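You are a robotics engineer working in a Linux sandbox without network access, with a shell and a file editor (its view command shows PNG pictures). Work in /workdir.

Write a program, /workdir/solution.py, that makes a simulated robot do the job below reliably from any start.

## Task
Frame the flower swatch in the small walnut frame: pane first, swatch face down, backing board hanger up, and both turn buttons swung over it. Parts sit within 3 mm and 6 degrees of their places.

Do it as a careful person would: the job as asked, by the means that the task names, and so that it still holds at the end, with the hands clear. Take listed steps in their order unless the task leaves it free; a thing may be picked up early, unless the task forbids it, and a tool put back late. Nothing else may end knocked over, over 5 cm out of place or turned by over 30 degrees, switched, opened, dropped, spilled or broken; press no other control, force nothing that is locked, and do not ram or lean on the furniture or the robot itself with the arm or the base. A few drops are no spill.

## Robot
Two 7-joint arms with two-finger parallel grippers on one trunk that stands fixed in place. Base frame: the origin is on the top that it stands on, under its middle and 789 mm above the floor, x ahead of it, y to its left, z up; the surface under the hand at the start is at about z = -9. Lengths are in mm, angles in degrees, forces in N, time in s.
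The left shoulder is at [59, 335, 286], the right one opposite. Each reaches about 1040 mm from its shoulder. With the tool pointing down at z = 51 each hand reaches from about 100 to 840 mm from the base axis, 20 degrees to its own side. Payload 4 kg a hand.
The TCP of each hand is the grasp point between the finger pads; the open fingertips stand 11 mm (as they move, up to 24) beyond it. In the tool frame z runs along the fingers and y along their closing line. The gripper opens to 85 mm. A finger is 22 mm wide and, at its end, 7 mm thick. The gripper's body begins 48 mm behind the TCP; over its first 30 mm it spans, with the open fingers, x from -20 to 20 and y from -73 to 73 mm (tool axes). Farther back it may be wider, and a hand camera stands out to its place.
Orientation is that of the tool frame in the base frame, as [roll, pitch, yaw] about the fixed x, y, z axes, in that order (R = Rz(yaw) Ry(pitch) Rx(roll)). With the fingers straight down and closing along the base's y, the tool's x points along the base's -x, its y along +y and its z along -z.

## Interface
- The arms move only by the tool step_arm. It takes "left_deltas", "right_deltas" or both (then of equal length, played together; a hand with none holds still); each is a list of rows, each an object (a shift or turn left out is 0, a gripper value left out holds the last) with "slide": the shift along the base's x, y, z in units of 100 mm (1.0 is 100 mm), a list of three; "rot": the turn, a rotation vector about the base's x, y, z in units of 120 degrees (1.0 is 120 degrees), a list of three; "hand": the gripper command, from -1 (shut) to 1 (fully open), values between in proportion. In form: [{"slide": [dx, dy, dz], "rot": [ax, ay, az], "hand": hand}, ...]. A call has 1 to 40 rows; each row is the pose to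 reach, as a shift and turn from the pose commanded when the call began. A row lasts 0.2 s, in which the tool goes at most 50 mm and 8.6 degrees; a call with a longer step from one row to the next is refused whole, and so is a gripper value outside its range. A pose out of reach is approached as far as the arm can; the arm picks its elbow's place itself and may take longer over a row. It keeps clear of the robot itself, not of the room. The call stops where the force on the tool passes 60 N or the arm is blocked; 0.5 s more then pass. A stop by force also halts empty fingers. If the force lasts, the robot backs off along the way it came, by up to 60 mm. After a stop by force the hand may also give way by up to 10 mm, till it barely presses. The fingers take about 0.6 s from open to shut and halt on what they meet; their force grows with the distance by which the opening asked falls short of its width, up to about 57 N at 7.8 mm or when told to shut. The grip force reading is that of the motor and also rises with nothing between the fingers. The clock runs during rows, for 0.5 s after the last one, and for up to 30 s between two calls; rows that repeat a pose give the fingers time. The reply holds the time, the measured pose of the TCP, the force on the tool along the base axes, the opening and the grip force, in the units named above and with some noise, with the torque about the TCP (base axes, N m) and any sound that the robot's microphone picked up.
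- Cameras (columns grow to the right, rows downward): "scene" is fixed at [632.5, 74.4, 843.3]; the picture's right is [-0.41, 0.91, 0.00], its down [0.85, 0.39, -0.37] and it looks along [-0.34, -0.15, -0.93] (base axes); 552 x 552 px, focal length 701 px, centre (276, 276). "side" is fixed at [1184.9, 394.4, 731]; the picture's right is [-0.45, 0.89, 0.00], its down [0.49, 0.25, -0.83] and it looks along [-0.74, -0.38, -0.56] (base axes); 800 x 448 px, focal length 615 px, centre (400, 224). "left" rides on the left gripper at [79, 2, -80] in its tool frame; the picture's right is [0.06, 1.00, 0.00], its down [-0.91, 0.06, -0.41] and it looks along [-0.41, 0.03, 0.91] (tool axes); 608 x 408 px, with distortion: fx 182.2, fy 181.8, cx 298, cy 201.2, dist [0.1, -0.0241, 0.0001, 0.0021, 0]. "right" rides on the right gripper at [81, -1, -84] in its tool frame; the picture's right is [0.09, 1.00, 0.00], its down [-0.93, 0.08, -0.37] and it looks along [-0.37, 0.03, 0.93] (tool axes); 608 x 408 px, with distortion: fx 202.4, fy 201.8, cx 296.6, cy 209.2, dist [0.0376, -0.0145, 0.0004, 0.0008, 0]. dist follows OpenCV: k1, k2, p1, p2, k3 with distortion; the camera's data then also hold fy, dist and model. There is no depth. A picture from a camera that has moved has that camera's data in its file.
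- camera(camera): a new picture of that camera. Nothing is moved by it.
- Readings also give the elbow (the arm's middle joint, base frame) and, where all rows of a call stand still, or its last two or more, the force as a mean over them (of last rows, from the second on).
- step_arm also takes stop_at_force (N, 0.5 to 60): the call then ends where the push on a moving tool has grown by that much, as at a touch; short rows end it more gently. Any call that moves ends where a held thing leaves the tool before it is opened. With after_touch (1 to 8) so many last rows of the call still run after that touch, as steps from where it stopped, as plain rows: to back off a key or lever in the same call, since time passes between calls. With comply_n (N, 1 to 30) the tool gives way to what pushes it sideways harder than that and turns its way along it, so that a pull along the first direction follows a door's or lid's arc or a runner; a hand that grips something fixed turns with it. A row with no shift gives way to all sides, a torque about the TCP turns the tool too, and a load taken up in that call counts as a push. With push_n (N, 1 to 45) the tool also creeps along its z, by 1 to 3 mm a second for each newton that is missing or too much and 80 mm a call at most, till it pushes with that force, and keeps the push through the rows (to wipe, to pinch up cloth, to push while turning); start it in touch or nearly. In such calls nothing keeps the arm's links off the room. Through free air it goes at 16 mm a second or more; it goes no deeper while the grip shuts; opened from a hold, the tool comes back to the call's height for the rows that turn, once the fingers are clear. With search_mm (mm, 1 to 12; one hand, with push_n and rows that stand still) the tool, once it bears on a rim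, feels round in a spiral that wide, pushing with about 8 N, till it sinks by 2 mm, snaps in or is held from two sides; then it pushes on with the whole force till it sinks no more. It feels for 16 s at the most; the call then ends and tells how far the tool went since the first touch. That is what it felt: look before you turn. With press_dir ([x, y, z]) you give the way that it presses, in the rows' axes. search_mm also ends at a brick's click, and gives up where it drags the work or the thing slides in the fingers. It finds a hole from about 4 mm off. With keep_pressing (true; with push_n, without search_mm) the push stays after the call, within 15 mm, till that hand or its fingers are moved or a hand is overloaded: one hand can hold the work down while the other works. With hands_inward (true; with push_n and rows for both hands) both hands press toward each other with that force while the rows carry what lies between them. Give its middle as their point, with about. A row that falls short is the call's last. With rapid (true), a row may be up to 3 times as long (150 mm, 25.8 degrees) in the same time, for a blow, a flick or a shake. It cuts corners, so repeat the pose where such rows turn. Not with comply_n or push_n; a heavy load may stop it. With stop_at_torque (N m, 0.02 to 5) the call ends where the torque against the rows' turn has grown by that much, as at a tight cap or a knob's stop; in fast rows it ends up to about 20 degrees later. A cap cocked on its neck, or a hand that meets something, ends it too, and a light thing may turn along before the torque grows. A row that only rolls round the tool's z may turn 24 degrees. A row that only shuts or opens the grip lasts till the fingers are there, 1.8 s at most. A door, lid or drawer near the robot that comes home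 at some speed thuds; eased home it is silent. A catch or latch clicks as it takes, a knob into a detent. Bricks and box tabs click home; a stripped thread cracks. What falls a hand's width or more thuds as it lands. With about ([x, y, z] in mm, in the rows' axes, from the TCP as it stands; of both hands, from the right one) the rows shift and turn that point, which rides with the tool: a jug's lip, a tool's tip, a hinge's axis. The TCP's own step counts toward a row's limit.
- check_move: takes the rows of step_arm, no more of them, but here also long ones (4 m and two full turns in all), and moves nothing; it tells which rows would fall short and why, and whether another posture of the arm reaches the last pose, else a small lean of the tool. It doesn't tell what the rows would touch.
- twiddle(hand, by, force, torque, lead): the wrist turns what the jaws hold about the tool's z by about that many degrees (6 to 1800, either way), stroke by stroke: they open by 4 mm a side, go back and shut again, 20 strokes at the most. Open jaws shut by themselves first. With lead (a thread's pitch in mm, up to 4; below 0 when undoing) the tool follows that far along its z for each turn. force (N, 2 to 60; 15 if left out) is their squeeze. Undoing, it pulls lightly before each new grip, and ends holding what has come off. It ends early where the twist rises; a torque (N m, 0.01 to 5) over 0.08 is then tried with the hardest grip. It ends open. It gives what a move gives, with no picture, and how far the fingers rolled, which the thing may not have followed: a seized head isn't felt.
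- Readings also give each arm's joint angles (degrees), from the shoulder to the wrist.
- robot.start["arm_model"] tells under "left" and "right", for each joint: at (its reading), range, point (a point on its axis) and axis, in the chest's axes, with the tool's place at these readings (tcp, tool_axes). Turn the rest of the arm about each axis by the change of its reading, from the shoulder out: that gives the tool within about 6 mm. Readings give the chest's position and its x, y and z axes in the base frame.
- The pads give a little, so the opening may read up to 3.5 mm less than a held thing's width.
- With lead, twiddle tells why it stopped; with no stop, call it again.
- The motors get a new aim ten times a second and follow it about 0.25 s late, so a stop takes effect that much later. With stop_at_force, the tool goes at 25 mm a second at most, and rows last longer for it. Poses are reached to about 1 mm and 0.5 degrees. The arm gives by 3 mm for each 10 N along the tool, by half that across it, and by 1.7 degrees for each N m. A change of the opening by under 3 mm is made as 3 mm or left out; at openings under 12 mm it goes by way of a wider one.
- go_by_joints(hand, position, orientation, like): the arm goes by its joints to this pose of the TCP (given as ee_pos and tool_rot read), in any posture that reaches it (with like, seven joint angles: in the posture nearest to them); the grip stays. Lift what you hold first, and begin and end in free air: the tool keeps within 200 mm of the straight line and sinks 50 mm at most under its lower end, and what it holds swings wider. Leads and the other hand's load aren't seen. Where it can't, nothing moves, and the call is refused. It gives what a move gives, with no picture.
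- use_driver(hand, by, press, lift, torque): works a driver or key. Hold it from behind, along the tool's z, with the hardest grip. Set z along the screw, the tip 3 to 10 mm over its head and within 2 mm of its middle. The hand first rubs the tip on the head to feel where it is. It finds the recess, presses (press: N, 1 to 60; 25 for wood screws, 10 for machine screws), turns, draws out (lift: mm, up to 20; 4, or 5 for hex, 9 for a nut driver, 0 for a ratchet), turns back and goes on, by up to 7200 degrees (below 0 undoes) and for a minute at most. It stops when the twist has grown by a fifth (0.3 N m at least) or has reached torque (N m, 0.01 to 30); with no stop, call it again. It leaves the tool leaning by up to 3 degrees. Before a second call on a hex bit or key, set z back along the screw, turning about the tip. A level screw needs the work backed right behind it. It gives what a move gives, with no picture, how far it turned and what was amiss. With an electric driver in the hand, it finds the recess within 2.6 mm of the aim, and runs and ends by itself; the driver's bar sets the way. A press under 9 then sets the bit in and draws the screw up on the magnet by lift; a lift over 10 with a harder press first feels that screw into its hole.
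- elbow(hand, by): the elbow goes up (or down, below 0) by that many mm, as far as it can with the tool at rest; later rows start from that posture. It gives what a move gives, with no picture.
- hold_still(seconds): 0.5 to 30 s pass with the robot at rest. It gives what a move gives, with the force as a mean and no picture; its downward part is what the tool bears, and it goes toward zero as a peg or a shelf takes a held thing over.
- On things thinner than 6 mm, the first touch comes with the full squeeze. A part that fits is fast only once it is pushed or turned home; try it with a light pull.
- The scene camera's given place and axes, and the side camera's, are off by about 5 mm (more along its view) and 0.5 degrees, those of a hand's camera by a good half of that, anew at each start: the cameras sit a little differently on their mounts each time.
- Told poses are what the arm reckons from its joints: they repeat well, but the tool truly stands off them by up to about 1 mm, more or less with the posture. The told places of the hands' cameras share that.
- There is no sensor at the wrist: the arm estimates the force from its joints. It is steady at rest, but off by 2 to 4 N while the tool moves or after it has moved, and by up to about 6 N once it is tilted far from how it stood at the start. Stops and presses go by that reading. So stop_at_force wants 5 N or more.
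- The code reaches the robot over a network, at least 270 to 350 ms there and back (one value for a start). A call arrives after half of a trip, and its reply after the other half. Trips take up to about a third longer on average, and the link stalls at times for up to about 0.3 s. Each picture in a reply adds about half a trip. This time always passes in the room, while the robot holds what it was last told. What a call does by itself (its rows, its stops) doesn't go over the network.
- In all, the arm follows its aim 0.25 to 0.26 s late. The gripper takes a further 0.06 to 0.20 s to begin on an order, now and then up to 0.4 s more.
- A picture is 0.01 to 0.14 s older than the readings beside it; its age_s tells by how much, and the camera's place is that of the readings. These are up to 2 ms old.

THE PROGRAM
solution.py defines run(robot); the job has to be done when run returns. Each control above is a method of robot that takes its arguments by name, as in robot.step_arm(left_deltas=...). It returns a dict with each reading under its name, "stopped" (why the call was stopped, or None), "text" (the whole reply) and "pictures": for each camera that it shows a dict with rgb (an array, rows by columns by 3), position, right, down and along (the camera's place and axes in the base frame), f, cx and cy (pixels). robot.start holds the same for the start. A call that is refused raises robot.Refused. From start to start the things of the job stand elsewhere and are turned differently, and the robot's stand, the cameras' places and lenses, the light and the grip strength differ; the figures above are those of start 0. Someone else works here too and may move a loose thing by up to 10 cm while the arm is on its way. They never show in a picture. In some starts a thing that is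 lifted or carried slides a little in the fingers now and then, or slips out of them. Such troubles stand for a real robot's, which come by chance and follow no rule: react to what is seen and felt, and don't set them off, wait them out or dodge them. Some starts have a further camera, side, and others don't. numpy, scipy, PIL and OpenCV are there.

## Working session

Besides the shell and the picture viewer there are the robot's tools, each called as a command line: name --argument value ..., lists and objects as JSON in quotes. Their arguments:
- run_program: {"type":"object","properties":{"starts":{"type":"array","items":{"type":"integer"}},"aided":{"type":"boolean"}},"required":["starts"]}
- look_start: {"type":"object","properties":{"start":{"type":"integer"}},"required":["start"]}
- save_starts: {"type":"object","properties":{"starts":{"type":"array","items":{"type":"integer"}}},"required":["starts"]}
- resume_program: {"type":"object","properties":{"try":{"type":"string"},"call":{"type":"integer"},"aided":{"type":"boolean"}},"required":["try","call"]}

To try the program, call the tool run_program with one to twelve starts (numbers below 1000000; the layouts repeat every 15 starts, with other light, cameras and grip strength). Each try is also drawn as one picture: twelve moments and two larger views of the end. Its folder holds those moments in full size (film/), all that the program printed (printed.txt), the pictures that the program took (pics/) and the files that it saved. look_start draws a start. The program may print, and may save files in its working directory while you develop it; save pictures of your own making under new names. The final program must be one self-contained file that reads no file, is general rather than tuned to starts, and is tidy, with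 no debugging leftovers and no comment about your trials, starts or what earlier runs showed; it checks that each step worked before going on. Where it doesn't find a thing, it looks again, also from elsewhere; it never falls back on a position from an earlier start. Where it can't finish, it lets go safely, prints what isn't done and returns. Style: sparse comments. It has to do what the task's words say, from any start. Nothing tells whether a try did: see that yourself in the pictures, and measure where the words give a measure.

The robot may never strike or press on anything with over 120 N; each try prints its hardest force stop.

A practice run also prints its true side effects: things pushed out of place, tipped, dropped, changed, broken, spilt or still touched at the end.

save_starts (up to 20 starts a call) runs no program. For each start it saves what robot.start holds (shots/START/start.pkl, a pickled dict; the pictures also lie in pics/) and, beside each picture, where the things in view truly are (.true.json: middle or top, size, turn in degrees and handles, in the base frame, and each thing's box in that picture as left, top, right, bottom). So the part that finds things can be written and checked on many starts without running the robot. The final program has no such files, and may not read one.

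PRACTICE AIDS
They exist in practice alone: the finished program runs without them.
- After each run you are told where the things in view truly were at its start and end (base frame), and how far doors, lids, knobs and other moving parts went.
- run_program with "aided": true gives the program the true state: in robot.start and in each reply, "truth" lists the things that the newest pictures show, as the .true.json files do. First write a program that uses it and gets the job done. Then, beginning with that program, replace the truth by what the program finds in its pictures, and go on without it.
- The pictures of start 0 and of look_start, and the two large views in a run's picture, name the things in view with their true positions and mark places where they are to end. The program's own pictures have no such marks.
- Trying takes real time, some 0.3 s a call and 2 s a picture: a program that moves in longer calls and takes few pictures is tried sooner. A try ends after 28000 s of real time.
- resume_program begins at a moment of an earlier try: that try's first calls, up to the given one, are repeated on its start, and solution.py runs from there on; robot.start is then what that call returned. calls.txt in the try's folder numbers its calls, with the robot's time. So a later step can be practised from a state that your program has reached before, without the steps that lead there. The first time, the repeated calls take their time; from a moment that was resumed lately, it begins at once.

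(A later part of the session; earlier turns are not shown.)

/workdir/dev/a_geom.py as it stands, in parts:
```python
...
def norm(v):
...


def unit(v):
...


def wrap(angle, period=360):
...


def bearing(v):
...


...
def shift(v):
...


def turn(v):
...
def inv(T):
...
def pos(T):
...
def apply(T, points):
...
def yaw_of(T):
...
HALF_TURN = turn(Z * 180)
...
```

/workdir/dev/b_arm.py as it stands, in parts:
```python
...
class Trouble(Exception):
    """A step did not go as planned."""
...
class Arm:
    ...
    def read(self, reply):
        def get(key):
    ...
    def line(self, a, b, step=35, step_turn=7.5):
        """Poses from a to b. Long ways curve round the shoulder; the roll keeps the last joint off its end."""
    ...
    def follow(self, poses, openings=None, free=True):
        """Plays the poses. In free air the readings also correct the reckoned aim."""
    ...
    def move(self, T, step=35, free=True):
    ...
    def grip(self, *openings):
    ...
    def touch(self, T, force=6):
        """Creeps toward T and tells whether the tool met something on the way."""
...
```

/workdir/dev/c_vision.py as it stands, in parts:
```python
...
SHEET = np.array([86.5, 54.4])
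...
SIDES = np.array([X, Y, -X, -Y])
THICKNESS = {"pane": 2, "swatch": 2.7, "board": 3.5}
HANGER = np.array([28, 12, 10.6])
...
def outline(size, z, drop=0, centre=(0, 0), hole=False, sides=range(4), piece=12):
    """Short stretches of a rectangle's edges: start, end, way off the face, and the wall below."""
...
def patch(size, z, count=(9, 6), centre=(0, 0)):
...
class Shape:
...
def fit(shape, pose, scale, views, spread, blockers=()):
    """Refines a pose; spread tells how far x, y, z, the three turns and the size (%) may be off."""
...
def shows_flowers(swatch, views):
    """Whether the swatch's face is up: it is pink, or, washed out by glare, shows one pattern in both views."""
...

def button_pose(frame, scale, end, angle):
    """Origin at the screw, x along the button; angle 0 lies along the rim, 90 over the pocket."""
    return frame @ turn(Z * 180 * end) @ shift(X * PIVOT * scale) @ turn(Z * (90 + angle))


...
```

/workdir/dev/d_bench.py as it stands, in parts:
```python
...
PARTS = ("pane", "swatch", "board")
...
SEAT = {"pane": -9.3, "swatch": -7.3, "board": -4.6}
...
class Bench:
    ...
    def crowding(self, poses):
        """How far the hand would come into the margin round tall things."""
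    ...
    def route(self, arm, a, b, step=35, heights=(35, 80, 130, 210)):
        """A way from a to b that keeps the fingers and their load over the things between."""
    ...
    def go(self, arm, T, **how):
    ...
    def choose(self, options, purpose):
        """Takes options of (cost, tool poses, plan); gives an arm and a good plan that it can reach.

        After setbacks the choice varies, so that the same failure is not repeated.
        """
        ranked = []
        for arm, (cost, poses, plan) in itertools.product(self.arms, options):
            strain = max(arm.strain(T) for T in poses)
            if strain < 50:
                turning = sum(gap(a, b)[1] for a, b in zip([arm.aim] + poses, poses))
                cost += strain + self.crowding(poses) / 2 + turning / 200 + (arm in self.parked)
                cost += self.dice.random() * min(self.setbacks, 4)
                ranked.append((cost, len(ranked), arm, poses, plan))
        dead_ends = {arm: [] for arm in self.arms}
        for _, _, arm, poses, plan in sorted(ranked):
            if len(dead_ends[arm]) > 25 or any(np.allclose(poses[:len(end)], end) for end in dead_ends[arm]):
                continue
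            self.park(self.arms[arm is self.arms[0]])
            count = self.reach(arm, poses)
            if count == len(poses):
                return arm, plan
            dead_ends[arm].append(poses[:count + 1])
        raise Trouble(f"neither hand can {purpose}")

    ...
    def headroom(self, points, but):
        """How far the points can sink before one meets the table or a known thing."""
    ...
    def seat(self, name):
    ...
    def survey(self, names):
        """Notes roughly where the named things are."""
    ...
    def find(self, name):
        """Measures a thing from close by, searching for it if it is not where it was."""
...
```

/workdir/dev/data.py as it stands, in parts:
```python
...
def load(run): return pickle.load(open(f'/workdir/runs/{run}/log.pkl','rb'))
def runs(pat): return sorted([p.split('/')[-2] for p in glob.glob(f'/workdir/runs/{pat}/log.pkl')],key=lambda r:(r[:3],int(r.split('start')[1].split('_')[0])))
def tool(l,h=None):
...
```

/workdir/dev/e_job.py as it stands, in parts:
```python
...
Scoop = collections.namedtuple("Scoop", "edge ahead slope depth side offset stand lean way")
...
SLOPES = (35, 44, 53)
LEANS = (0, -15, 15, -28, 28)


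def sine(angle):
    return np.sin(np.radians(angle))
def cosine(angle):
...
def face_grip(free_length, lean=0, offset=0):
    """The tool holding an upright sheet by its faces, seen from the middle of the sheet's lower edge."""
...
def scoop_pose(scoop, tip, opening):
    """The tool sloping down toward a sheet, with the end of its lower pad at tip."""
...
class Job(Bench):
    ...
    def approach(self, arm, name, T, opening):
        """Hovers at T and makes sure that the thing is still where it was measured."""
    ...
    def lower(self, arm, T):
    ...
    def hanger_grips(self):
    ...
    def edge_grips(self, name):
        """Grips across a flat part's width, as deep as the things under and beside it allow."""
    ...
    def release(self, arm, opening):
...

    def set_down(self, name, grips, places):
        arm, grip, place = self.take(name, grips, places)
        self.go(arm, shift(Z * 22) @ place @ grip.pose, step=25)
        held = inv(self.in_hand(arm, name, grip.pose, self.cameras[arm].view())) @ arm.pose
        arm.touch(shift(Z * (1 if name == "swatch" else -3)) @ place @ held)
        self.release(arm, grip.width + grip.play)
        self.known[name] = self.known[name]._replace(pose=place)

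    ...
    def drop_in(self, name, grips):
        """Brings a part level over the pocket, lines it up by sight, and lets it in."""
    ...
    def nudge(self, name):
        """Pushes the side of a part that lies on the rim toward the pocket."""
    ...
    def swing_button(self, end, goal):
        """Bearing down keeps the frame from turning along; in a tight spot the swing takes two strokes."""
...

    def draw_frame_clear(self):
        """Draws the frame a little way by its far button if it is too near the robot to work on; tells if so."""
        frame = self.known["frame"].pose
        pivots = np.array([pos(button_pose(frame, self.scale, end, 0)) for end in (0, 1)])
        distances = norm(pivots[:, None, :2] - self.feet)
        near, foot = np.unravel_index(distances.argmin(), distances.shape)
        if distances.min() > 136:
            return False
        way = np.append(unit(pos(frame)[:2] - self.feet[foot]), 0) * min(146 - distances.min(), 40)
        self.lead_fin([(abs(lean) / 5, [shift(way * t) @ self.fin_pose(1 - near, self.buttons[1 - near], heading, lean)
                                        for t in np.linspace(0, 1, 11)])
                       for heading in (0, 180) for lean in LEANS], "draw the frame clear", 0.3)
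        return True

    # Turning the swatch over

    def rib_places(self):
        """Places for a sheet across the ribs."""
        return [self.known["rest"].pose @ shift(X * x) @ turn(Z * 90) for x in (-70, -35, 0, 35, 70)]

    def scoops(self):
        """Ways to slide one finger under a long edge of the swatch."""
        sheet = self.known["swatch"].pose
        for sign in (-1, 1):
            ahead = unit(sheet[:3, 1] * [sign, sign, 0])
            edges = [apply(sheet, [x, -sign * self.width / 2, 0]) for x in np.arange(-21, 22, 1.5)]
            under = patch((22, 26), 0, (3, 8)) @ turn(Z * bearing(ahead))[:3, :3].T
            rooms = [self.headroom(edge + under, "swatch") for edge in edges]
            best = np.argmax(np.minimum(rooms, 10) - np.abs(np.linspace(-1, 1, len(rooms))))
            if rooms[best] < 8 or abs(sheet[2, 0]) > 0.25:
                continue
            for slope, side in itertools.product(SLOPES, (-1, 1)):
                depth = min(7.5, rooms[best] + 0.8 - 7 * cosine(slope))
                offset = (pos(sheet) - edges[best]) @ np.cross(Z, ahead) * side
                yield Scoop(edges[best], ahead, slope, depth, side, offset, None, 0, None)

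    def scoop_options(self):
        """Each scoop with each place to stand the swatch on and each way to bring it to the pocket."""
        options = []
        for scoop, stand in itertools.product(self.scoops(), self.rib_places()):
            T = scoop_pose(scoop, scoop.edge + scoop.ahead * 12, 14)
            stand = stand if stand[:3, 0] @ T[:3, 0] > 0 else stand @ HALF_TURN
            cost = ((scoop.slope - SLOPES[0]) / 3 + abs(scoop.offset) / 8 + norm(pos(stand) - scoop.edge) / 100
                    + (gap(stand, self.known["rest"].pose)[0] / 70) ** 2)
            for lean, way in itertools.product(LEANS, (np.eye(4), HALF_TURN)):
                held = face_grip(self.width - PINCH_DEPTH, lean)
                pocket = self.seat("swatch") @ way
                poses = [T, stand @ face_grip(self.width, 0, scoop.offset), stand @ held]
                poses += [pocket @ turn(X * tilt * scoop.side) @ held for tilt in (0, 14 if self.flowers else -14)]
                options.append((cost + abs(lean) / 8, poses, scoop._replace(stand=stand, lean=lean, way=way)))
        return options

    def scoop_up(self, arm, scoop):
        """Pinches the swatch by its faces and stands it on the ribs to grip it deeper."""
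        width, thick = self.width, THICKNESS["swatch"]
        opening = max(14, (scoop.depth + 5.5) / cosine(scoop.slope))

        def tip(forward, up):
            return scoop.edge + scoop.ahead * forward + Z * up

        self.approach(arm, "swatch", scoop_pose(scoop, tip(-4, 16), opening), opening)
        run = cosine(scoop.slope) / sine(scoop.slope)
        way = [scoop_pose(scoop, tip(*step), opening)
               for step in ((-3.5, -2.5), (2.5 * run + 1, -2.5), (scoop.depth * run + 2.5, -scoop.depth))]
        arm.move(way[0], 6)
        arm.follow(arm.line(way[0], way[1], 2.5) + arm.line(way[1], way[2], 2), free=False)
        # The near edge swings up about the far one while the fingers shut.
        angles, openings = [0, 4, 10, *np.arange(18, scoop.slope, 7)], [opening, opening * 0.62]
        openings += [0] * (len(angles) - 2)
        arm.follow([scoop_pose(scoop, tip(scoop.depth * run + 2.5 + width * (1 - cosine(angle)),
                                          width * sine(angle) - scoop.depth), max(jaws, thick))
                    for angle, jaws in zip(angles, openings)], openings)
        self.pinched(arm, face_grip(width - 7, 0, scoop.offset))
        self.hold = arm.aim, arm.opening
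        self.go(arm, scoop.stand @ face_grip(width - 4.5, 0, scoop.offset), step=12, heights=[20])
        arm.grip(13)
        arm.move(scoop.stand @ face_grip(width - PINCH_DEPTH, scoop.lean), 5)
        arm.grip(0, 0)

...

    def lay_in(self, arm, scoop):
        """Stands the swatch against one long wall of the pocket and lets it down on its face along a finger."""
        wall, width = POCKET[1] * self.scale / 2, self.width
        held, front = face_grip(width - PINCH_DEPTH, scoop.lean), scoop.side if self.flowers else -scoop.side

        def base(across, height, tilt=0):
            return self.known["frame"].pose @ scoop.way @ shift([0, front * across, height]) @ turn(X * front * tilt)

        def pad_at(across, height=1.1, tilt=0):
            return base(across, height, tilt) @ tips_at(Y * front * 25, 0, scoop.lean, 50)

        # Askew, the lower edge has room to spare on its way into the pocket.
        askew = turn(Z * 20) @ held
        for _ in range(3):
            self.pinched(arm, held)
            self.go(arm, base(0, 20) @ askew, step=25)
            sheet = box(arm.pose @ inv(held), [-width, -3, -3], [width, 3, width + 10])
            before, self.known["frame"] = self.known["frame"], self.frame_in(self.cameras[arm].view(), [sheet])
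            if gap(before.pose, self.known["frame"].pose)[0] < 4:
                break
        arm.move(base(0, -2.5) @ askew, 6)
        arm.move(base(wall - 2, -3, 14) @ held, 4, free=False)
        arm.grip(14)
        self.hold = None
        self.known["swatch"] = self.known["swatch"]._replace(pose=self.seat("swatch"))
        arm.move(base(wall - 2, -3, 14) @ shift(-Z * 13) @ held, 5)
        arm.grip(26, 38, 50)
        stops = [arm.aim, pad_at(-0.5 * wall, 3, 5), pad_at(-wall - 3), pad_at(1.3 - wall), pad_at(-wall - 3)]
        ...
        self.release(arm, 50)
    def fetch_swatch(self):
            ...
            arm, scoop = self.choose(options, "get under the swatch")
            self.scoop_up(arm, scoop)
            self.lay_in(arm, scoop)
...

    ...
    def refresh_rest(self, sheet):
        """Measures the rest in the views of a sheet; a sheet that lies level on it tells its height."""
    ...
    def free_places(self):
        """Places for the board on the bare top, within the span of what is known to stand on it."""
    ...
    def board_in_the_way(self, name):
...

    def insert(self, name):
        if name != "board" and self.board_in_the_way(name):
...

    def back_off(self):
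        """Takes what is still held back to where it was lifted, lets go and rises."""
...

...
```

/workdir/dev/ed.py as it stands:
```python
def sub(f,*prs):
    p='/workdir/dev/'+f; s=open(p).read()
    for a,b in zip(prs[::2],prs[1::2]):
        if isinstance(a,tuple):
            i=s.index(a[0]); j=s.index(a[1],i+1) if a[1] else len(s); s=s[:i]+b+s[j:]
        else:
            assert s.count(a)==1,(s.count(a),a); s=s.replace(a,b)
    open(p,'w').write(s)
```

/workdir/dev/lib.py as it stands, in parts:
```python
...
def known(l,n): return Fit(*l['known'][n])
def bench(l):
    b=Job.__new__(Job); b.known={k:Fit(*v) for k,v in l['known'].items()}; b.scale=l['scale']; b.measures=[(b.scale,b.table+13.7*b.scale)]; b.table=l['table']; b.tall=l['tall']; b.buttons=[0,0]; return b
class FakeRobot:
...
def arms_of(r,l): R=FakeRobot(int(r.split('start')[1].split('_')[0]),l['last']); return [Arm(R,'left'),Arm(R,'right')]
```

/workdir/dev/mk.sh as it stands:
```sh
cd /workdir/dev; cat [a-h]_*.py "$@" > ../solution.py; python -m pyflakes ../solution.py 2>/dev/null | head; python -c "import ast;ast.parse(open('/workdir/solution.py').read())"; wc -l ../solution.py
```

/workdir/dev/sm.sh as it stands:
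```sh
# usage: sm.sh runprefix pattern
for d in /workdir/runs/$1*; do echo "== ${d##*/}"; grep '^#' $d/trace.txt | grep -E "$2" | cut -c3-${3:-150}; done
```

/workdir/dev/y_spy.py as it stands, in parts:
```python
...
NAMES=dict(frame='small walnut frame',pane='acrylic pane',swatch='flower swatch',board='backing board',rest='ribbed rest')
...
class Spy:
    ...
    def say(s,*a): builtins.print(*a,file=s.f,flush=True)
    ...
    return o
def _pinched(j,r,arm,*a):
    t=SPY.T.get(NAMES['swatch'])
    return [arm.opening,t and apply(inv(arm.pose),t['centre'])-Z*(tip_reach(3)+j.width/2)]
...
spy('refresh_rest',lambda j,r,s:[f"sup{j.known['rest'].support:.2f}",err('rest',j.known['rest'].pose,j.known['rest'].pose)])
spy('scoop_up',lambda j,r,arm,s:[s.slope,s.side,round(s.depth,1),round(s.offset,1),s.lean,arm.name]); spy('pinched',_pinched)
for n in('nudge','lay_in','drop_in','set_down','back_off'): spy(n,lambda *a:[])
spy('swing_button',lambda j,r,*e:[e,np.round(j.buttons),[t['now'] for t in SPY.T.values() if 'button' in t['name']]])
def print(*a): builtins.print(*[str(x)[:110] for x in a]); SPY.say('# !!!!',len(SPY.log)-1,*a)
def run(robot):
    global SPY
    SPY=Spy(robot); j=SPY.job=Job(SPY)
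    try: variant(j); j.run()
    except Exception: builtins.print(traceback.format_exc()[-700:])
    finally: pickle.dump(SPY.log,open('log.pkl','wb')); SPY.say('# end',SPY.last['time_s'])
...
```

```bash
cd /workdir/dev && python3 - <<'EOF'
from ed import sub
sub('lib.py','b.table+13.7','l["table"]+13.7')
exec(open('lib.py').read())
L=load('018_start124'); l=L[19]; b=bench(l); arm=arms_of('018_start124',l)[0]
print(b.table,len(b.tall)); t=b.tall; m=norm(t[:,:2]-[140,-195])<170; print(np.unique(np.round(t[m]/30)*30,axis=0).astype(int).tolist())
for h in(0,45,95,175): print(h,b.crowding([shift(Z*h)@arm.pose]),b.crowding([shift([-35,10,h])@arm.pose]))
# heights chosen for loaded carries in the logs
for r in runs('01[1-8]*'):
    L=load(r); o=[]
    for i,l in enumerate(L[:-1]):
        if 'take' in l['tag'] and L[i+1]['tag'].split('/')[-1].startswith(('drop_in','set_down')):
            b=bench(l); arm=arms_of(r,l)[l['cam']=='right']; a=shift(-Z*13)@arm.pose; arm.aim=a; e=tool(L[i+1])
            low=np.vstack([patch(SHEET,28,(2,2))]); d=[a]+arm.line(a,e,25)
            c=[b.crowding([shift(Z*max(0,b.table+h-apply(T,low)[:,2].min()))@T for T in d]) for h in(35,80,130,210)]
            if np.argmin(np.add(c,np.array([35,80,130,210])/20)): o.append((l['tag'][5:10],np.round(c).astype(int).tolist(),round(b.crowding([a,e]))))
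    if o: print(r,*o)
EOF
```

```text
-3.411979184082515 271
[[30, -300, 90], [30, -300, 120], [30, -300, 150], [30, -270, 90], [30, -270, 120], [30, -270, 150], [60, -300, 90], [60, -300, 120], [60, -300, 150], [60, -300, 180], [60, -270, 90], [60, -270, 120], [60, -270, 150], [90, -360, 90], [90, -360, 120], [90, -360, 150], [90, -360, 180], [90, -360, 210], [90, -330, 60], [90, -330, 90], [90, -330, 120], [90, -330, 150], [90, -330, 180], [90, -330, 210], [90, -300, 60], [90, -300, 90], [90, -300, 120], [90, -300, 150], [90, -300, 180], [120, -360, 150], [120, -360, 180], [120, -360, 210], [120, -330, 60], [120, -330, 90], [120, -330, 120], [120, -330, 150], [120, -330, 180], [120, -330, 210], [120, -300, 90], [120, -300, 120], [120, -300, 150], [120, -300, 180]]
0 0.0 0.0
45 0.0 0.0
95 0.0 0.0
175 0.0 0.0
012_start14 ('board', [12, 12, 6, 0], 0)
013_start14 ('board', [36, 34, 0, 0], 0)
013_start29 ('board', [25, 25, 13, 1], 0)
014_start29 ('board', [25, 25, 12, 1], 0)
014_start44 ('board', [10, 10, 9, 0], 0) ('board', [18, 18, 4, 0], 0)
014_start59 ('board', [24, 24, 14, 1], 0)
016_start44 ('pane/', [21, 1, 0, 0], 6) ('board', [27, 27, 23, 0], 5)
016_start74 ('board', [9, 9, 0, 0], 0) ('pane/', [14, 3, 0, 0], 6) ('board', [23, 23, 8, 0], 0)
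016_start89 ('board', [13, 13, 12, 0], 0) ('pane/', [10, 0, 0, 0], 5) ('board', [23, 23, 23, 0], 0)
018_start119 ('pane/', [14, 2, 0, 0], 5) ('board', [19, 19, 19, 0], 0)
```

```bash
cd /workdir/dev && python3 - <<'EOF'
from ed import sub
sub('c_vision.py','def button_pose(','''def shows_hanger(board, views):
    top = THICKNESS["board"] + HANGER[2]
    hanger = Shape(outline(HANGER, top, piece=7), patch(HANGER[:2] - 6, top, (4, 2)))
    return fit(hanger, board.pose, board.scale, views, [0.5, 0.5, 0.5, 0, 0, 0.5, 0]).support > 0.35


def button_pose(''')
sub('e_job.py',
'    # Turning the swatch over\n','    # Turning a sheet over\n',
('    def scoops(self):','        for sign in'),'''    def scoops(self, name):
        """Ways to slide one finger under a long edge of a part."""
        sheet = self.known[name].pose
''',
'self.headroom(edge + under, "swatch")','self.headroom(edge + under, name)',
'itertools.product(self.scoops(), self.rib_places())','itertools.product(self.scoops("swatch"), self.rib_places())',
('    def scoop_up(','        opening = max(14'),'''    def scoop_up(self, arm, name, scoop):
        """Pinches a part by its faces, near one long edge."""
        width, thick = self.width, THICKNESS[name]
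''',
'self.approach(arm, "swatch", scoop_pose','self.approach(arm, name, scoop_pose',
('        self.pinched(arm, face_grip(width - 7','    def lay_in'),'''        self.pinched(arm, name, face_grip(width - 7, 0, scoop.offset))
        self.hold = arm.aim, arm.opening

    def pinched(self, arm, name, held):
        if not -1.5 < arm.opening - THICKNESS[name] < 2.3:
            raise Trouble(f"the {name} is not between the fingers")
        self.load = apply(inv(held), patch((SHEET[0], 0), 0, (2, 1)))

    def regrip(self, arm, T):
        """Lets an upright sheet stand on its edge and pinches it anew from T."""
        arm.grip(13)
        arm.move(T, 5)
        arm.grip(0, 0)

    def right_board(self):
        """Stands an overturned board leaning the other way and lets it slide off the finger."""
        scoops, places = list(self.scoops("board")), self.free_places()
        if not scoops:
            self.set_down("board", self.edge_grips("board"), [(cost, shift(Z * HANGER[2]) @ T) for cost, T in places])
            return
        options = []
        for scoop, (cost, place), way, tilt in itertools.product(scoops, places, (np.eye(4), HALF_TURN), (45, 25)):
            T = (place @ way @ shift([0, scoop.side * self.width / 2, 1]) @ turn(X * scoop.side * tilt)
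                 @ face_grip(self.width - 4.5, 0, scoop.offset))
            options.append((cost + (scoop.slope - tilt / 4) / 3 + abs(scoop.offset) / 8,
                            [scoop_pose(scoop, scoop.edge + scoop.ahead * 12, 14), T], (scoop, place, T)))
        arm, (scoop, place, T) = self.choose(options, "turn the board over")
        self.scoop_up(arm, "board", scoop)
        self.go(arm, T, step=12)
        arm.grip(14)
        self.hold = None
        self.known["board"] = self.known["board"]._replace(pose=place)
        arm.move(T @ shift(-Z * 14), 4)
        self.release(arm, 14)

''',
'            self.pinched(arm, held)\n','            self.pinched(arm, "swatch", held)\n',
'''        # Askew, the lower edge''','''        self.go(arm, scoop.stand @ face_grip(width - 4.5, 0, scoop.offset), step=12, heights=[20])
        self.regrip(arm, scoop.stand @ held)
        # Askew, the lower edge''',
'''        arm.move(base(0, -2.5) @ askew, 6)
''','''        arm.move(base(0, 12) @ askew, 6)
        if arm.touch(base(0, -2.5) @ askew):
            # An early touch means that the swatch has slid down in the fingers.
            self.regrip(arm, base(0, SEAT["swatch"]) @ askew)
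            self.pinched(arm, "swatch", held)
            arm.move(base(0, -2.5) @ askew, 6)
''',
'self.scoop_up(arm, scoop)','self.scoop_up(arm, "swatch", scoop)',
('    def insert(self','    def back_off'),'''    def clear_board(self, name):
        self.find("board")
        if self.board_in_the_way(name):
            if shows_hanger(self.known["board"], self.pair):
                self.set_down("board", self.hanger_grips(), self.free_places())
            else:
                self.right_board()
        self.board_moved = True
        self.survey(["board", *PARTS[PARTS.index(name):2], "frame", "rest"])

    def insert(self, name):
        if name != "board" and self.board_in_the_way(name):
            self.clear_board(name)
            return False
        self.find("frame")
        part = inv(self.seat(name)) @ self.find(name)
        off, skew = norm(pos(part)[:2]), abs(wrap(yaw_of(part), 180))
        highest_edge = apply(part, SIDES * np.append(SHEET, 0) / 2)[:, 2].max()
        face_up = name == "swatch" and shows_flowers(self.known[name], self.pair)
        if off < 3 and skew < 5 and highest_edge < min(-SEAT[name] - 0.6, 6.7):
            if face_up:
                raise Trouble("the swatch lies face up in the frame")
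            return True
        if self.draw_frame_clear():
            return False
        if max(self.buttons) > 14:
            self.swing_button(int(np.argmax(self.buttons)), -4)
        elif name == "board":
            if shows_hanger(self.known[name], self.pair):
                self.drop_in(name, self.hanger_grips())
            else:
                self.right_board()
        elif off < 14 and skew < 20 and pos(part)[2] < 4 - SEAT[name] and not face_up:
            self.nudge(name)
        else:
            self.refresh_rest(self.known[name].pose)
            if name == "pane":
                self.drop_in(name, self.edge_grips(name))
            else:
                self.fetch_swatch()
        return False

    def shut_buttons(self):
        if not self.insert("board"):
            return False
        short = np.abs(np.subtract(self.buttons, 90))
        if short.max() < 12:
            return True
        if not self.draw_frame_clear():
            self.shut_button(int(short.argmax()))
        return False

''',
'    def draw_frame_clear(self):','''    def shut_button(self, end):
        """The fin ends where the fingers led it, so it falls short by as much as the frame has turned along."""
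        for _ in range(3):
            before = self.known["frame"].pose
            self.swing_button(end, 90)
            turned = wrap(yaw_of(self.find("frame")) - yaw_of(before))
            if abs(turned) < 3 or abs(self.buttons[end] + turned - 90) > 12:
                return
            self.buttons[end] = 90 - turned

    def draw_frame_clear(self):''')
sub('y_spy.py',"lambda j,r,arm,s:[s.slope","lambda j,r,arm,n,s:[s.slope","def _pinched(j,r,arm,*a):\n    t=SPY.T.get(NAMES['swatch'])","def _pinched(j,r,arm,n,*a):\n    t=SPY.T.get(NAMES[n])","'set_down','back_off')","'set_down','back_off','right_board','regrip')")
EOF
sh mk.sh y_spy.py; grep -n "^# 34 find:swatch" ../runs/018_start124/trace.txt; sed -n '/^# 32 lay_in/,/^# 34 find:swatch/p' ../runs/018_start124/trace.txt | grep " t " | cut -c1-40; awk '$2>255 && $2<275' ../runs/018_start124/calls.txt | tr '\n' ';'; cat z_probe.py | head -20
```

```text
1548 ../solution.py
214:# 34 find:swatch sup0.86 s0.937 err[-1.   0.9  0.2] yaw-0.2 tilt3.2/180 REL [ 0.5 -0.2  1.8] 0.3 3.2
   find:frame r 12 t 272.4 [299.2, -194.
   find:frame r 2 t 274.0 [299.1, -194.8
   find:frame r 8 t 276.9 [379.2, -236.9
127 255.5 s step_arm;128 257.5 s step_arm;129 259.4 s step_arm;130 265.6 s step_arm;131 266.9 s step_arm;132 268.8 s step_arm;133 269.1 s check_move;134 272.4 s step_arm;135 274.0 s step_arm;136 274.3 s camera;def variant(j):
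    L,R=j.arms; j.go(R,j.berths[R][-1]); fr=flat_pose([204,-288,6],162); s=.926
    j.go(L,tool_pose([220,-150,120],-60,X*-20))
    def ok(T): return L.reach(L.line(L.aim,T)[::-3][::-1])==len(L.line(L.aim,T)[::-3])
    for b,d in((4,0),(2,0),(4,20),(4,40)):
        j.go(R,j.berths[R][b]); o=[]
        for h,lean in itertools.product((0,180),(0,-26,26,-38,38)):
            row=''.join('.#'[ok(button_pose(fr@shift(-X*d),s,0,a)@tips_at([13,0,4],h,lean,3))] for a in range(0,91,15))
            if '#' in row: o.append(f'{h}/{lean}:{row}')
        builtins.print(b,d,*o)
    j.run=lambda:0
```

```bash
cd /workdir/dev && cat > z_board.py <<'EOF'
def variant(j):
    ins=j.insert
    def insert(n):
        if n!='board':
            j.known.pop(n,None); return True
        return ins(n)
    j.insert=insert
EOF
sh mk.sh y_spy.py z_board.py
```

```text
1555 ../solution.py
```

resume_program --try "018_start124" --call 132 --aided true

```text
start 124: the program crashed; ended at 269 s after 0 calls; force stops 0; side effects: none; picture: runs/019_start124/film.png
truly, at the start (base frame, mm): small walnut frame middle [357.0, -182.0, 3.0], turned 18.0 degrees; acrylic pane middle [378.0, -309.0, 15.0], turned 103.0 degrees; flower swatch middle [213.0, -302.0, 15.0], turned 88.0 degrees; backing board middle [378.0, -226.0, 18.0], turned 85.0 degrees; small canvas middle [262.0, 22.0, 5.0], turned 14.0 degrees; right turn button middle [401.0, -157.0, 14.0], turned to 0.0 degrees (shut 90.0, open 0.0); teal dotted cotton middle [263.0, 23.0, -3.0], its own corners [[162.0, -143.0, -3.0], [425.0, -80.0, -3.0], [363.0, 185.0, -3.0], [100.0, 121.0, -3.0]], 100% lying open; left turn button middle [312.0, -206.0, 14.0], turned to 0.0 degrees (shut 90.0, open 0.0);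 sponge middle [342.0, 243.0, 13.0]; ribbed rest middle [297.0, -305.0, 5.0], turned -2.0 degrees
truly, at the end (base frame, mm): small walnut frame middle [357.0, -183.0, 3.0], turned 18.0 degrees; acrylic pane middle [358.0, -182.0, 1.0], turned -162.0 degrees; flower swatch middle [358.0, -183.0, 4.0], turned 18.0 degrees; backing board middle [189.0, -196.0, 3.0], turned 90.0 degrees; right turn button middle [402.0, -158.0, 14.0], turned to 0.0 degrees (shut 90.0, open 0.0); left turn button middle [312.0, -207.0, 14.0], turned to 0.0 degrees (shut 90.0, open 0.0); ribbed rest middle [296.0, -306.0, 5.0], turned -2.0 degrees; small canvas middle [262.0, 22.0, 5.0], turned 14.0 degrees; teal dotted cotton middle [263.0, 23.0, -3.0], its own corners [[162.0, -143.0, -3.0], [425.0, -80.0, -3.0], [363.0, 185.0, -3.0], [100.0, 121.0, -3.0]], 100% lying open; sponge middle [342.0, 243.0, 13.0]
truly, parts that move: right turn button turns from 90 (shut) to 0 (open) degrees: 0 at the start, 0 to 0 on the way, 0 at the end; left turn button turns from 90 (shut) to 0 (open) degrees: 0 at the start, 0 to 0 on the way, 0 at the end
Traceback (most recent call last):
  File "solution.py", line 1544, in run
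    SPY=Spy(robot); j=SPY.job=Job(SPY)
                              ~~~^^^^^
  File "solution.py", line 950, in __init__
    super().__init__(robot)
    ~~~~~~~~~~~~~~~~^^^^^^^
  File "solution.py", line 680, in __init__
    self.cameras = {arm: HandCamera(arm) for arm in self.arms}
                         ~~~~~~~~~~^^^^^
  File "solution.py", line 654, in __init__
    self.calibrate(arm.robot.start["pictures"][arm.name])
                   ~~~~~~~~~~~~~~~~~~~~~~~~~~~^^^^^^^^^^
KeyError: 'left'
```

```bash
cd /workdir/dev && python3 - <<'EOF'
from ed import sub
sub('y_spy.py','''    global SPY
''','''    global SPY
    for c in('left','right','scene'):
        if c not in robot.start['pictures']: robot.start['pictures'][c]=robot.camera(camera=c)['pictures'][c]
''')
EOF
sh mk.sh y_spy.py z_board.py
```

```text
1557 ../solution.py
```

resume_program --try "018_start124" --call 132 --aided true

```text
start 124: the program ran to its end; ended at 993 s after 348 calls; force stops 0; side effects: none; picture: runs/020_start124/film.png
truly, at the start (base frame, mm): small walnut frame middle [357.0, -182.0, 3.0], turned 18.0 degrees; acrylic pane middle [378.0, -309.0, 15.0], turned 103.0 degrees; flower swatch middle [213.0, -302.0, 15.0], turned 88.0 degrees; backing board middle [378.0, -226.0, 18.0], turned 85.0 degrees; small canvas middle [262.0, 22.0, 5.0], turned 14.0 degrees; right turn button middle [401.0, -157.0, 14.0], turned to 0.0 degrees (shut 90.0, open 0.0); teal dotted cotton middle [263.0, 23.0, -3.0], its own corners [[162.0, -143.0, -3.0], [425.0, -80.0, -3.0], [363.0, 185.0, -3.0], [100.0, 121.0, -3.0]], 100% lying open; left turn button middle [312.0, -206.0, 14.0], turned to 0.0 degrees (shut 90.0, open 0.0); sponge middle [342.0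, 243.0, 13.0]; ribbed rest middle [297.0, -305.0, 5.0], turned -2.0 degrees
truly, at the end (base frame, mm): small walnut frame middle [126.0, -158.0, 3.0], turned -2.0 degrees; flower swatch middle [125.0, -158.0, 4.0], turned -2.0 degrees; backing board middle [11.0, -167.0, 3.0], turned 88.0 degrees; sponge middle [342.0, 243.0, 13.0]; ribbed rest middle [296.0, -306.0, 5.0], turned -2.0 degrees
truly, parts that move: right turn button turns from 90 (shut) to 0 (open) degrees: 0 at the start, 0 to 0 on the way, 0 at the end; left turn button turns from 90 (shut) to 0 (open) degrees: 0 at the start, 0 to 1 on the way, 0 at the end
Trying again: the board is not between the fingers
Trying again: the board is not between the fingers
Trying again: the board is not between the fingers
Trying again: the board is not between the fingers
Trying again: the board is not between the fingers
Trying again: the board is not between the fingers
Trying again: the board is not between the fingers
Trying again: the board is not between the fingers
Trying again: the board is not between the fingers
Trying again: the board is not between the fingers
Trying again: the board is not between the fingers
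Trying again: the board is not between the fingers
Trying again: the board is not between the fingers
Trying again: the board is not between the fingers
Trying again: the board is not between the fingers
Trying again: the board is not between the fingers
Not done: seating the board, swinging both buttons over the board
```

```bash
cd /workdir/dev && grep -A9 "approach:board [lr][a-z]" ../runs/020_start124/trace.txt | sed 's/ \[ *[-0-9]* [ 0-9-]*\]$//' | cut -c1-130 | head -44;  grep "find:board sup" ../runs/020_start124/trace.txt | head -3
```

```text
# 13 approach:board left
   scoop_up:board l 7 t 334.9 [234.6, -199.0, 33.3] F [-7.3, 3.8, 21.1] o 14.1 0.1
      ~ frame [358.0, -185.0, 3.0] 18.0 0 [-4.0, 9.0]
      ~ pane [359.0, -184.0, 1.0] -162.0 0 [0.0, 2.0]
      ~ swatch [359.0, -185.0, 4.0] 18.0 180 [2.0, 5.0]
   scoop_up:board l 12 t 338.1 [233.8, -199.7, 32.2] F [4.1, 1.7, 38.9] o 14.8 0.4
      ~ frame [358.0, -185.0, 3.0] 18.0 0 [-4.0, 10.0]
      ~ pane [358.0, -184.0, 1.0] -162.0 0 [0.0, 3.0]
      ~ swatch [358.0, -185.0, 4.0] 18.0 180 [2.0, 5.0]
   scoop_up:board l 7 t 340.4 [217.8, -195.4, 37.2] F [-1.3, -2.3, 9.5] o 0.0 31.4
--
# 18 approach:board left
   scoop_up:board l 7 t 373.6 [234.6, -198.6, 35.9] F [-4.2, 3.2, 22.2] o 13.3 0.1
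      ~ frame [339.0, -183.0, 3.0] 17.0 0 [-4.0, 9.0]
      ~ pane [338.0, -182.0, 1.0] -163.0 0 [0.0, 2.0]
      ~ swatch [340.0, -183.0, 4.0] 17.0 180 [2.0, 5.0]
   scoop_up:board l 13 t 377.2 [232.5, -200.0, 33.8] F [7.0, 4.3, 42.7] o 13.3 0.1
      ~ frame [337.0, -183.0, 3.0] 18.0 0 [-4.0, 10.0]
      ~ pane [336.0, -183.0, 1.0] -162.0 0 [0.0, 3.0]
      ~ swatch [338.0, -183.0, 4.0] 18.0 180 [2.0, 6.0]
   scoop_up:board l 7 t 379.4 [215.2, -195.6, 35.2] F [-0.3, -1.4, 7.7] o 0.0 29.4
--
# 23 approach:board left
   scoop_up:board l 7 t 414.1 [235.1, -198.6, 37.1] F [-5.5, 4.5, 24.6] o 11.5 0.2
      ~ frame [318.0, -182.0, 3.0] 17.0 0 [-4.0, 9.0]
      ~ pane [317.0, -181.0, 1.0] -163.0 0 [0.0, 2.0]
      ~ swatch [319.0, -182.0, 4.0] 16.0 180 [2.0, 5.0]
   scoop_up:board l 13 t 417.6 [229.4, -200.8, 35.6] F [6.4, 4.8, 46.0] o 10.4 0.0
      ~ frame [312.0, -184.0, 3.0] 17.0 0 [-4.0, 10.0]
      ~ pane [311.0, -183.0, 1.0] -163.0 0 [0.0, 3.0]
      ~ swatch [313.0, -184.0, 4.0] 17.0 180 [2.0, 5.0]
   scoop_up:board l 7 t 419.9 [213.3, -194.6, 33.2] F [-1.4, -0.8, 5.1] o 0.0 31.0
--
# 28 approach:board left
   scoop_up:board l 7 t 456.6 [234.1, -198.1, 34.7] F [-5.1, 4.2, 22.0] o 11.8 0.1
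      ~ frame [296.0, -179.0, 3.0] 16.0 0 [-4.0, 9.0]
      ~ swatch [297.0, -179.0, 4.0] 15.0 180 [2.0, 5.0]
   scoop_up:board l 12 t 459.9 [227.4, -199.7, 30.3] F [4.9, 4.1, 37.7] o 11.1 0.0
      ~ frame [296.0, -179.0, 3.0] 16.0 0 [-4.0, 10.0]
      ~ pane [295.0, -179.0, 1.0] -164.0 0 [0.0, 2.0]
      ~ swatch [296.0, -180.0, 4.0] 15.0 180 [2.0, 5.0]
      ~ board [187.0, -196.0, 3.0] 90.0 180 [-3.0, 10.0]
   scoop_up:board l 7 t 462.2 [214.3, -195.0, 31.6] F [-2.5, -0.9, 0.2] o 0.0 28.8
--
# 12 find:board sup0.99 s0.927 err[ 0.4 -0.1  9.3] yaw-0.4 tilt1.1/180
# 17 find:board sup0.96 s0.924 err[ 0.6  0.  10.2] yaw-0.3 tilt1.4/180
# 22 find:board sup0.96 s0.924 err[ 0.5  0.1 10.3] yaw-0.3 tilt1.6/180
```

```bash
cd /workdir/dev && python3 - <<'EOF'
from ed import sub
sub('e_job.py',
('    def scoops(self, name):','    def scoop_options'),'''    def scoops(self, name):
        """Ways to slide one finger under a long edge of a part, with room for its tip and its knuckle."""
        sheet = self.known[name].pose
        for sign, slope in itertools.product((-1, 1), SLOPES):
            ahead = unit(sheet[:3, 1] * [sign, sign, 0])
            edges = [apply(sheet, [x, -sign * self.width / 2, 0]) for x in np.arange(-21, 22, 1.5)]
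            knuckle = apply(turn(Y * slope), KNUCKLE) + Z
            under = np.vstack([patch((22, 26), 0.8 - 7 * cosine(slope), (3, 8)), knuckle - X * 4, knuckle + X * 13])
            under = apply(turn(Z * bearing(ahead)), under)
            depths = [min(self.headroom(edge + under, name), 7.5) for edge in edges]
            best = np.argmax(np.minimum(depths, 5.1) - np.abs(np.linspace(-1, 1, len(edges))))
            if depths[best] > 3 and abs(sheet[2, 0]) < 0.25:
                for side in (-1, 1):
                    offset = (pos(sheet) - edges[best]) @ np.cross(Z, ahead) * side
                    yield Scoop(edges[best], ahead, slope, depths[best], side, offset, None, 0, None)

''',
'LEANS = (0, -15, 15, -28, 28)\n','''LEANS = (0, -15, 15, -28, 28)
# The outside of a finger's linkage, seen from the fingertip: x along the finger, z toward the other one.
KNUCKLE = np.vstack([np.linspace([-42, y, -32], [-92, y, -58], 9) for y in (-12, -4, 4, 12)])
''',
'        arm.move(way[0], 6)\n','        self.lower(arm, way[0])\n',
'cost + (scoop.slope - tilt / 4) / 3 + abs(scoop.offset) / 8','cost - scoop.slope / 6 - tilt / 12 + abs(scoop.offset) / 8')
sub('d_bench.py','min(self.setbacks, 4)','min(self.setbacks, 8)')
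exec(open('lib.py').read())
for r in runs('01[1-8]*'):
    L=load(r)
    for l in L:
        if l['tag'].startswith('scoop_up'):
            b=bench(l); print(r[4:],[(s.slope,float(round(s.depth,1)),round(s.offset)) for s in b.scoops('swatch') if s.side==1 and s.slope==35],end='; ')
EOF
sh mk.sh y_spy.py z_board.py
```

```text
start0 [(35, 6.2, 0), (35, 5.9, 0)]; start0 [(35, 6.5, 0), (35, 6.5, 0)]; start1 [(35, 6.7, 0), (35, 6.3, 0)]; start1 [(35, 7.1, 0), (35, 6.4, 0)]; start2 [(35, 6.5, 0), (35, 6.6, 0)]; start5 [(35, 7.5, -6), (35, 4.5, 4)]; start6 [(35, 7.5, 0)]; start7 [(35, 4.0, 0), (35, 3.4, 0)]; start12 [(35, 7.5, 0), (35, 7.5, 0)]; start76 [(35, 5.4, 0), (35, 5.7, 0)]; start4 [(35, 5.7, 0), (35, 5.2, 0)]; start6 [(35, 5.6, 0)]; start8 [(35, 7.5, 0), (35, 5.1, 0)]; start9 [(35, 5.8, 0)]; start10 [(35, 6.5, 0), (35, 6.9, 0)]; start11 [(35, 3.9, -10), (35, 3.1, 10)]; start11 [(35, 3.7, -10), (35, 3.1, 10)]; start11 [(35, 7.0, 7), (35, 6.6, -9)]; start13 [(35, 6.8, 0), (35, 6.4, 0)]; start14 [(35, 6.6, 0), (35, 6.8, 0)]; start2 [(35, 5.7, 0), (35, 5.2, 0)]; start11 [(35, 7.2, 0), (35, 6.3, 0)]; start13 [(35, 6.9, 0), (35, 6.2, 0)]; start14 [(35, 6.5, 0), (35, 6.8, 0)]; start24 [(35, 6.0, 0)]; start26 [(35, 7.0, 0), (35, 6.6, 0)]; start28 [(35, 4.8, -3), (35, 5.5, 3)]; start29 [(35, 7.5, 0), (35, 5.5, 0)]; start29 [(35, 7.5, 0), (35, 5.6, 0)]; start44 [(35, 6.5, 0), (35, 6.8, 0)]; start59 [(35, 5.7, 0), (35, 5.6, 0)]; start44 [(35, 5.6, 0), (35, 5.6, 0)]; start74 [(35, 7.5, 0), (35, 6.8, 0)]; start89 [(35, 6.6, 0), (35, 6.7, 0)]; start115 [(35, 6.7, 0), (35, 6.6, 0)]; start116 [(35, 7.3, 0), (35, 6.4, 0)]; start117 [(35, 6.5, 0), (35, 6.1, 0)]; start118 [(35, 6.4, 0), (35, 6.7, 0)]; start118 [(35, 6.5, 0), (35, 6.7, 0)]; start119 [(35, 7.5, 0), (35, 6.5, 0)]; start120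 [(35, 5.6, 0), (35, 6.2, 0)]; start120 [(35, 6.0, 0), (35, 5.7, 0)]; start121 [(35, 5.4, 0), (35, 6.4, 0)]; start122 [(35, 5.6, 0), (35, 5.4, 0)]; start123 [(35, 5.1, 0), (35, 5.5, 0)]; start124 [(35, 5.5, 0), (35, 5.1, 0)]; start125 [(35, 7.5, 0), (35, 4.8, 4)]; start126 [(35, 5.7, 0)]; 1559 ../solution.py
```

resume_program --try "018_start124" --call 132 --aided true

```text
start 124: the program ran to its end; ended at 524 s after 139 calls; force stops 0; side effects: none; picture: runs/021_start124/film.png
truly, at the start (base frame, mm): small walnut frame middle [357.0, -182.0, 3.0], turned 18.0 degrees; acrylic pane middle [378.0, -309.0, 15.0], turned 103.0 degrees; flower swatch middle [213.0, -302.0, 15.0], turned 88.0 degrees; backing board middle [378.0, -226.0, 18.0], turned 85.0 degrees; small canvas middle [262.0, 22.0, 5.0], turned 14.0 degrees; right turn button middle [401.0, -157.0, 14.0], turned to 0.0 degrees (shut 90.0, open 0.0); teal dotted cotton middle [263.0, 23.0, -3.0], its own corners [[162.0, -143.0, -3.0], [425.0, -80.0, -3.0], [363.0, 185.0, -3.0], [100.0, 121.0, -3.0]], 100% lying open; left turn button middle [312.0, -206.0, 14.0], turned to 0.0 degrees (shut 90.0, open 0.0); sponge middle [342.0, 243.0, 13.0]; ribbed rest middle [297.0, -305.0, 5.0], turned -2.0 degrees
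truly, at the end (base frame, mm): small walnut frame middle [357.0, -181.0, 3.0], turned 23.0 degrees; flower swatch middle [358.0, -181.0, 4.0], turned 23.0 degrees; backing board middle [358.0, -181.0, 12.0], turned 23.0 degrees; sponge middle [342.0, 243.0, 13.0]
truly, parts that move: right turn button turns from 90 (shut) to 0 (open) degrees: 0 at the start, 0 to 88.2 on the way, 88.2 at the end; left turn button turns from 90 (shut) to 0 (open) degrees: 0 at the start, 0 to 89.7 on the way, 89.7 at the end
The swatch is framed.
```

```bash
cd /workdir/dev && sed -n '/approach:board [lr][a-z]/,/# .* right_board/p' ../runs/021_start124/trace.txt | sed 's/ \[ *[-0-9]* [ 0-9-]*\]$//' | cut -c1-130 | head -22;  sh sm.sh 021 'find:board|swing|!!' 120
```

```text
# 13 approach:board left
   scoop_up:board l 12 t 336.4 [225.0, -196.2, 28.0] F [-2.6, -1.7, 2.3] o 18.5 0.1
   scoop_up:board l 11 t 339.4 [214.6, -196.6, 25.3] F [-0.6, -1.8, 1.4] o 18.5 0.0
      ~ board [186.0, -196.0, 3.0] 89.0 180 [-3.0, 10.0]
   scoop_up:board l 9 t 342.1 [205.5, -196.4, 55.9] F [-0.6, 0.1, -0.2] o 4.1 34.7
      ~ board [181.0, -196.0, 20.0] 89.0 131 [-3.0, 44.0]
# 13 pinched:board 4.1 [-0.2 -2.  -5.4]
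# 13 scoop_up:board 53 1 5.6 -0.0 0 left
   right_board l 36 t 350.1 [99.9, -148.1, 47.1] F [-1.8, 1.2, 4.1] o 4.1 34.5
      ~ board [77.0, -173.0, 20.0] -45.0 47 [-3.0, 43.0]
   right_board l 2 t 351.8 [100.0, -148.1, 47.1] F [-1.9, 1.4, 3.0] o 14.1 0.0
      ~ board [79.0, -171.0, 18.0] -45.0 41 [-3.0, 40.0]
   right_board l 7 t 354.0 [106.9, -141.3, 57.5] F [-3.2, 0.8, 1.8] o 14.1 0.1
      ~ board [85.0, -166.0, 3.0] -45.0 0 [-3.0, 10.0]
   right_board l 2 t 355.3 [106.8, -141.2, 57.4] F [-3.1, 0.8, 1.8] o 14.1 0.0
   right_board l 5 t 357.1 [107.2, -141.2, 86.9] F [-2.3, 1.0, 2.0] o 14.1 0.1
# 13 right_board
# 18 approach:board left
   take:board l 5 t 384.9 [86.5, -164.7, 38.1] F [-0.5, -0.5, 1.3] o 29.2 0.0
   take:board l 7 t 387.1 [86.0, -165.3, 26.7] F [0.1, -0.2, 1.6] o 29.2 0.1
   take:board l 2 t 388.8 [86.0, -165.2, 26.5] F [0.1, -0.1, 1.5] o 13.3 0.1
   take:board l 3 t 390.5 [86.0, -165.3, 26.6] F [0.0, -0.1, 1.8] o 11.1 30.1
== 021_start124
12 find:board sup0.98 s0.927 err[ 0.4 -0.1  9.6] yaw-0.4 tilt1.0/180
17 find:board sup0.96 s0.926 err[0.8 0.8 0.2] yaw-0.4 tilt1.5/0
23 find:board sup0.97 s0.922 err[1.  1.4 1.1] yaw-0.2 tilt1.9/0 REL [ 0.1 -0.1  0.9] 0.0 1.9
23 find:board sup0.97 s0.923 err[1.  1.4 1. ] yaw-0.2 tilt1.9/0 REL [ 0.1 -0.1  1. ] 0.0 1.9
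24 swing_button (0, 90) [2. 5.] [88.2, 0.0]
26 find:board sup0.92 s0.923 err[0.4 0.7 0.7] yaw0.3 tilt1.7/0 REL [-0.4  0.1  0.7] -0.3 1.7
27 swing_button (1, 90) [88.  5.] [88.2, 86.8]
30 swing_button (1, 90) [91. 87.] [88.2, 89.7]
32 find:board sup0.89 s0.925 err[0.5 1.  0.5] yaw-0.2 tilt1.8/0 REL [0.6 0.1 0.7] 0.0 1.8
!!!! 32 The swatch is framed.
```

```bash
cd /workdir/dev && cat > z_drop.py <<'EOF'
def variant(j):
    rng=np.random.default_rng(int(j.robot.start['pictures']['scene']['rgb'].sum())); go=j.go; rg=j.regrip
    left={'drop_in:pane':int(rng.random()<.6),'lay_in':1,'drop_in:board':int(rng.random()<.3),'slide':int(rng.random()<.6)}
    def g(arm,T,**how):
        tag=SPY.stack[-1]
        if len(j.load) and left.get(tag) and 'heights' not in how:
            left[tag]-=1; path=j.route(arm,arm.aim,T,**how); f=rng.uniform(.25,1); arm.follow(path[:max(2,int(len(path)*f))]); arm.grip(arm.opening+25); SPY.say('# INJECT',tag,round(f,2))
            raise Trouble('dropped '+tag)
        go(arm,T,**how)
    def r(arm,T):
        if left['slide'] and not left['lay_in']: left['slide']=0; d=rng.uniform(6,15); T=shift(Z*d)@T; SPY.say('# INJECT slide',round(d))
        rg(arm,T)
    j.go=g; j.regrip=r
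EOF
sh mk.sh y_spy.py z_drop.py
```

```text
1565 ../solution.py
```

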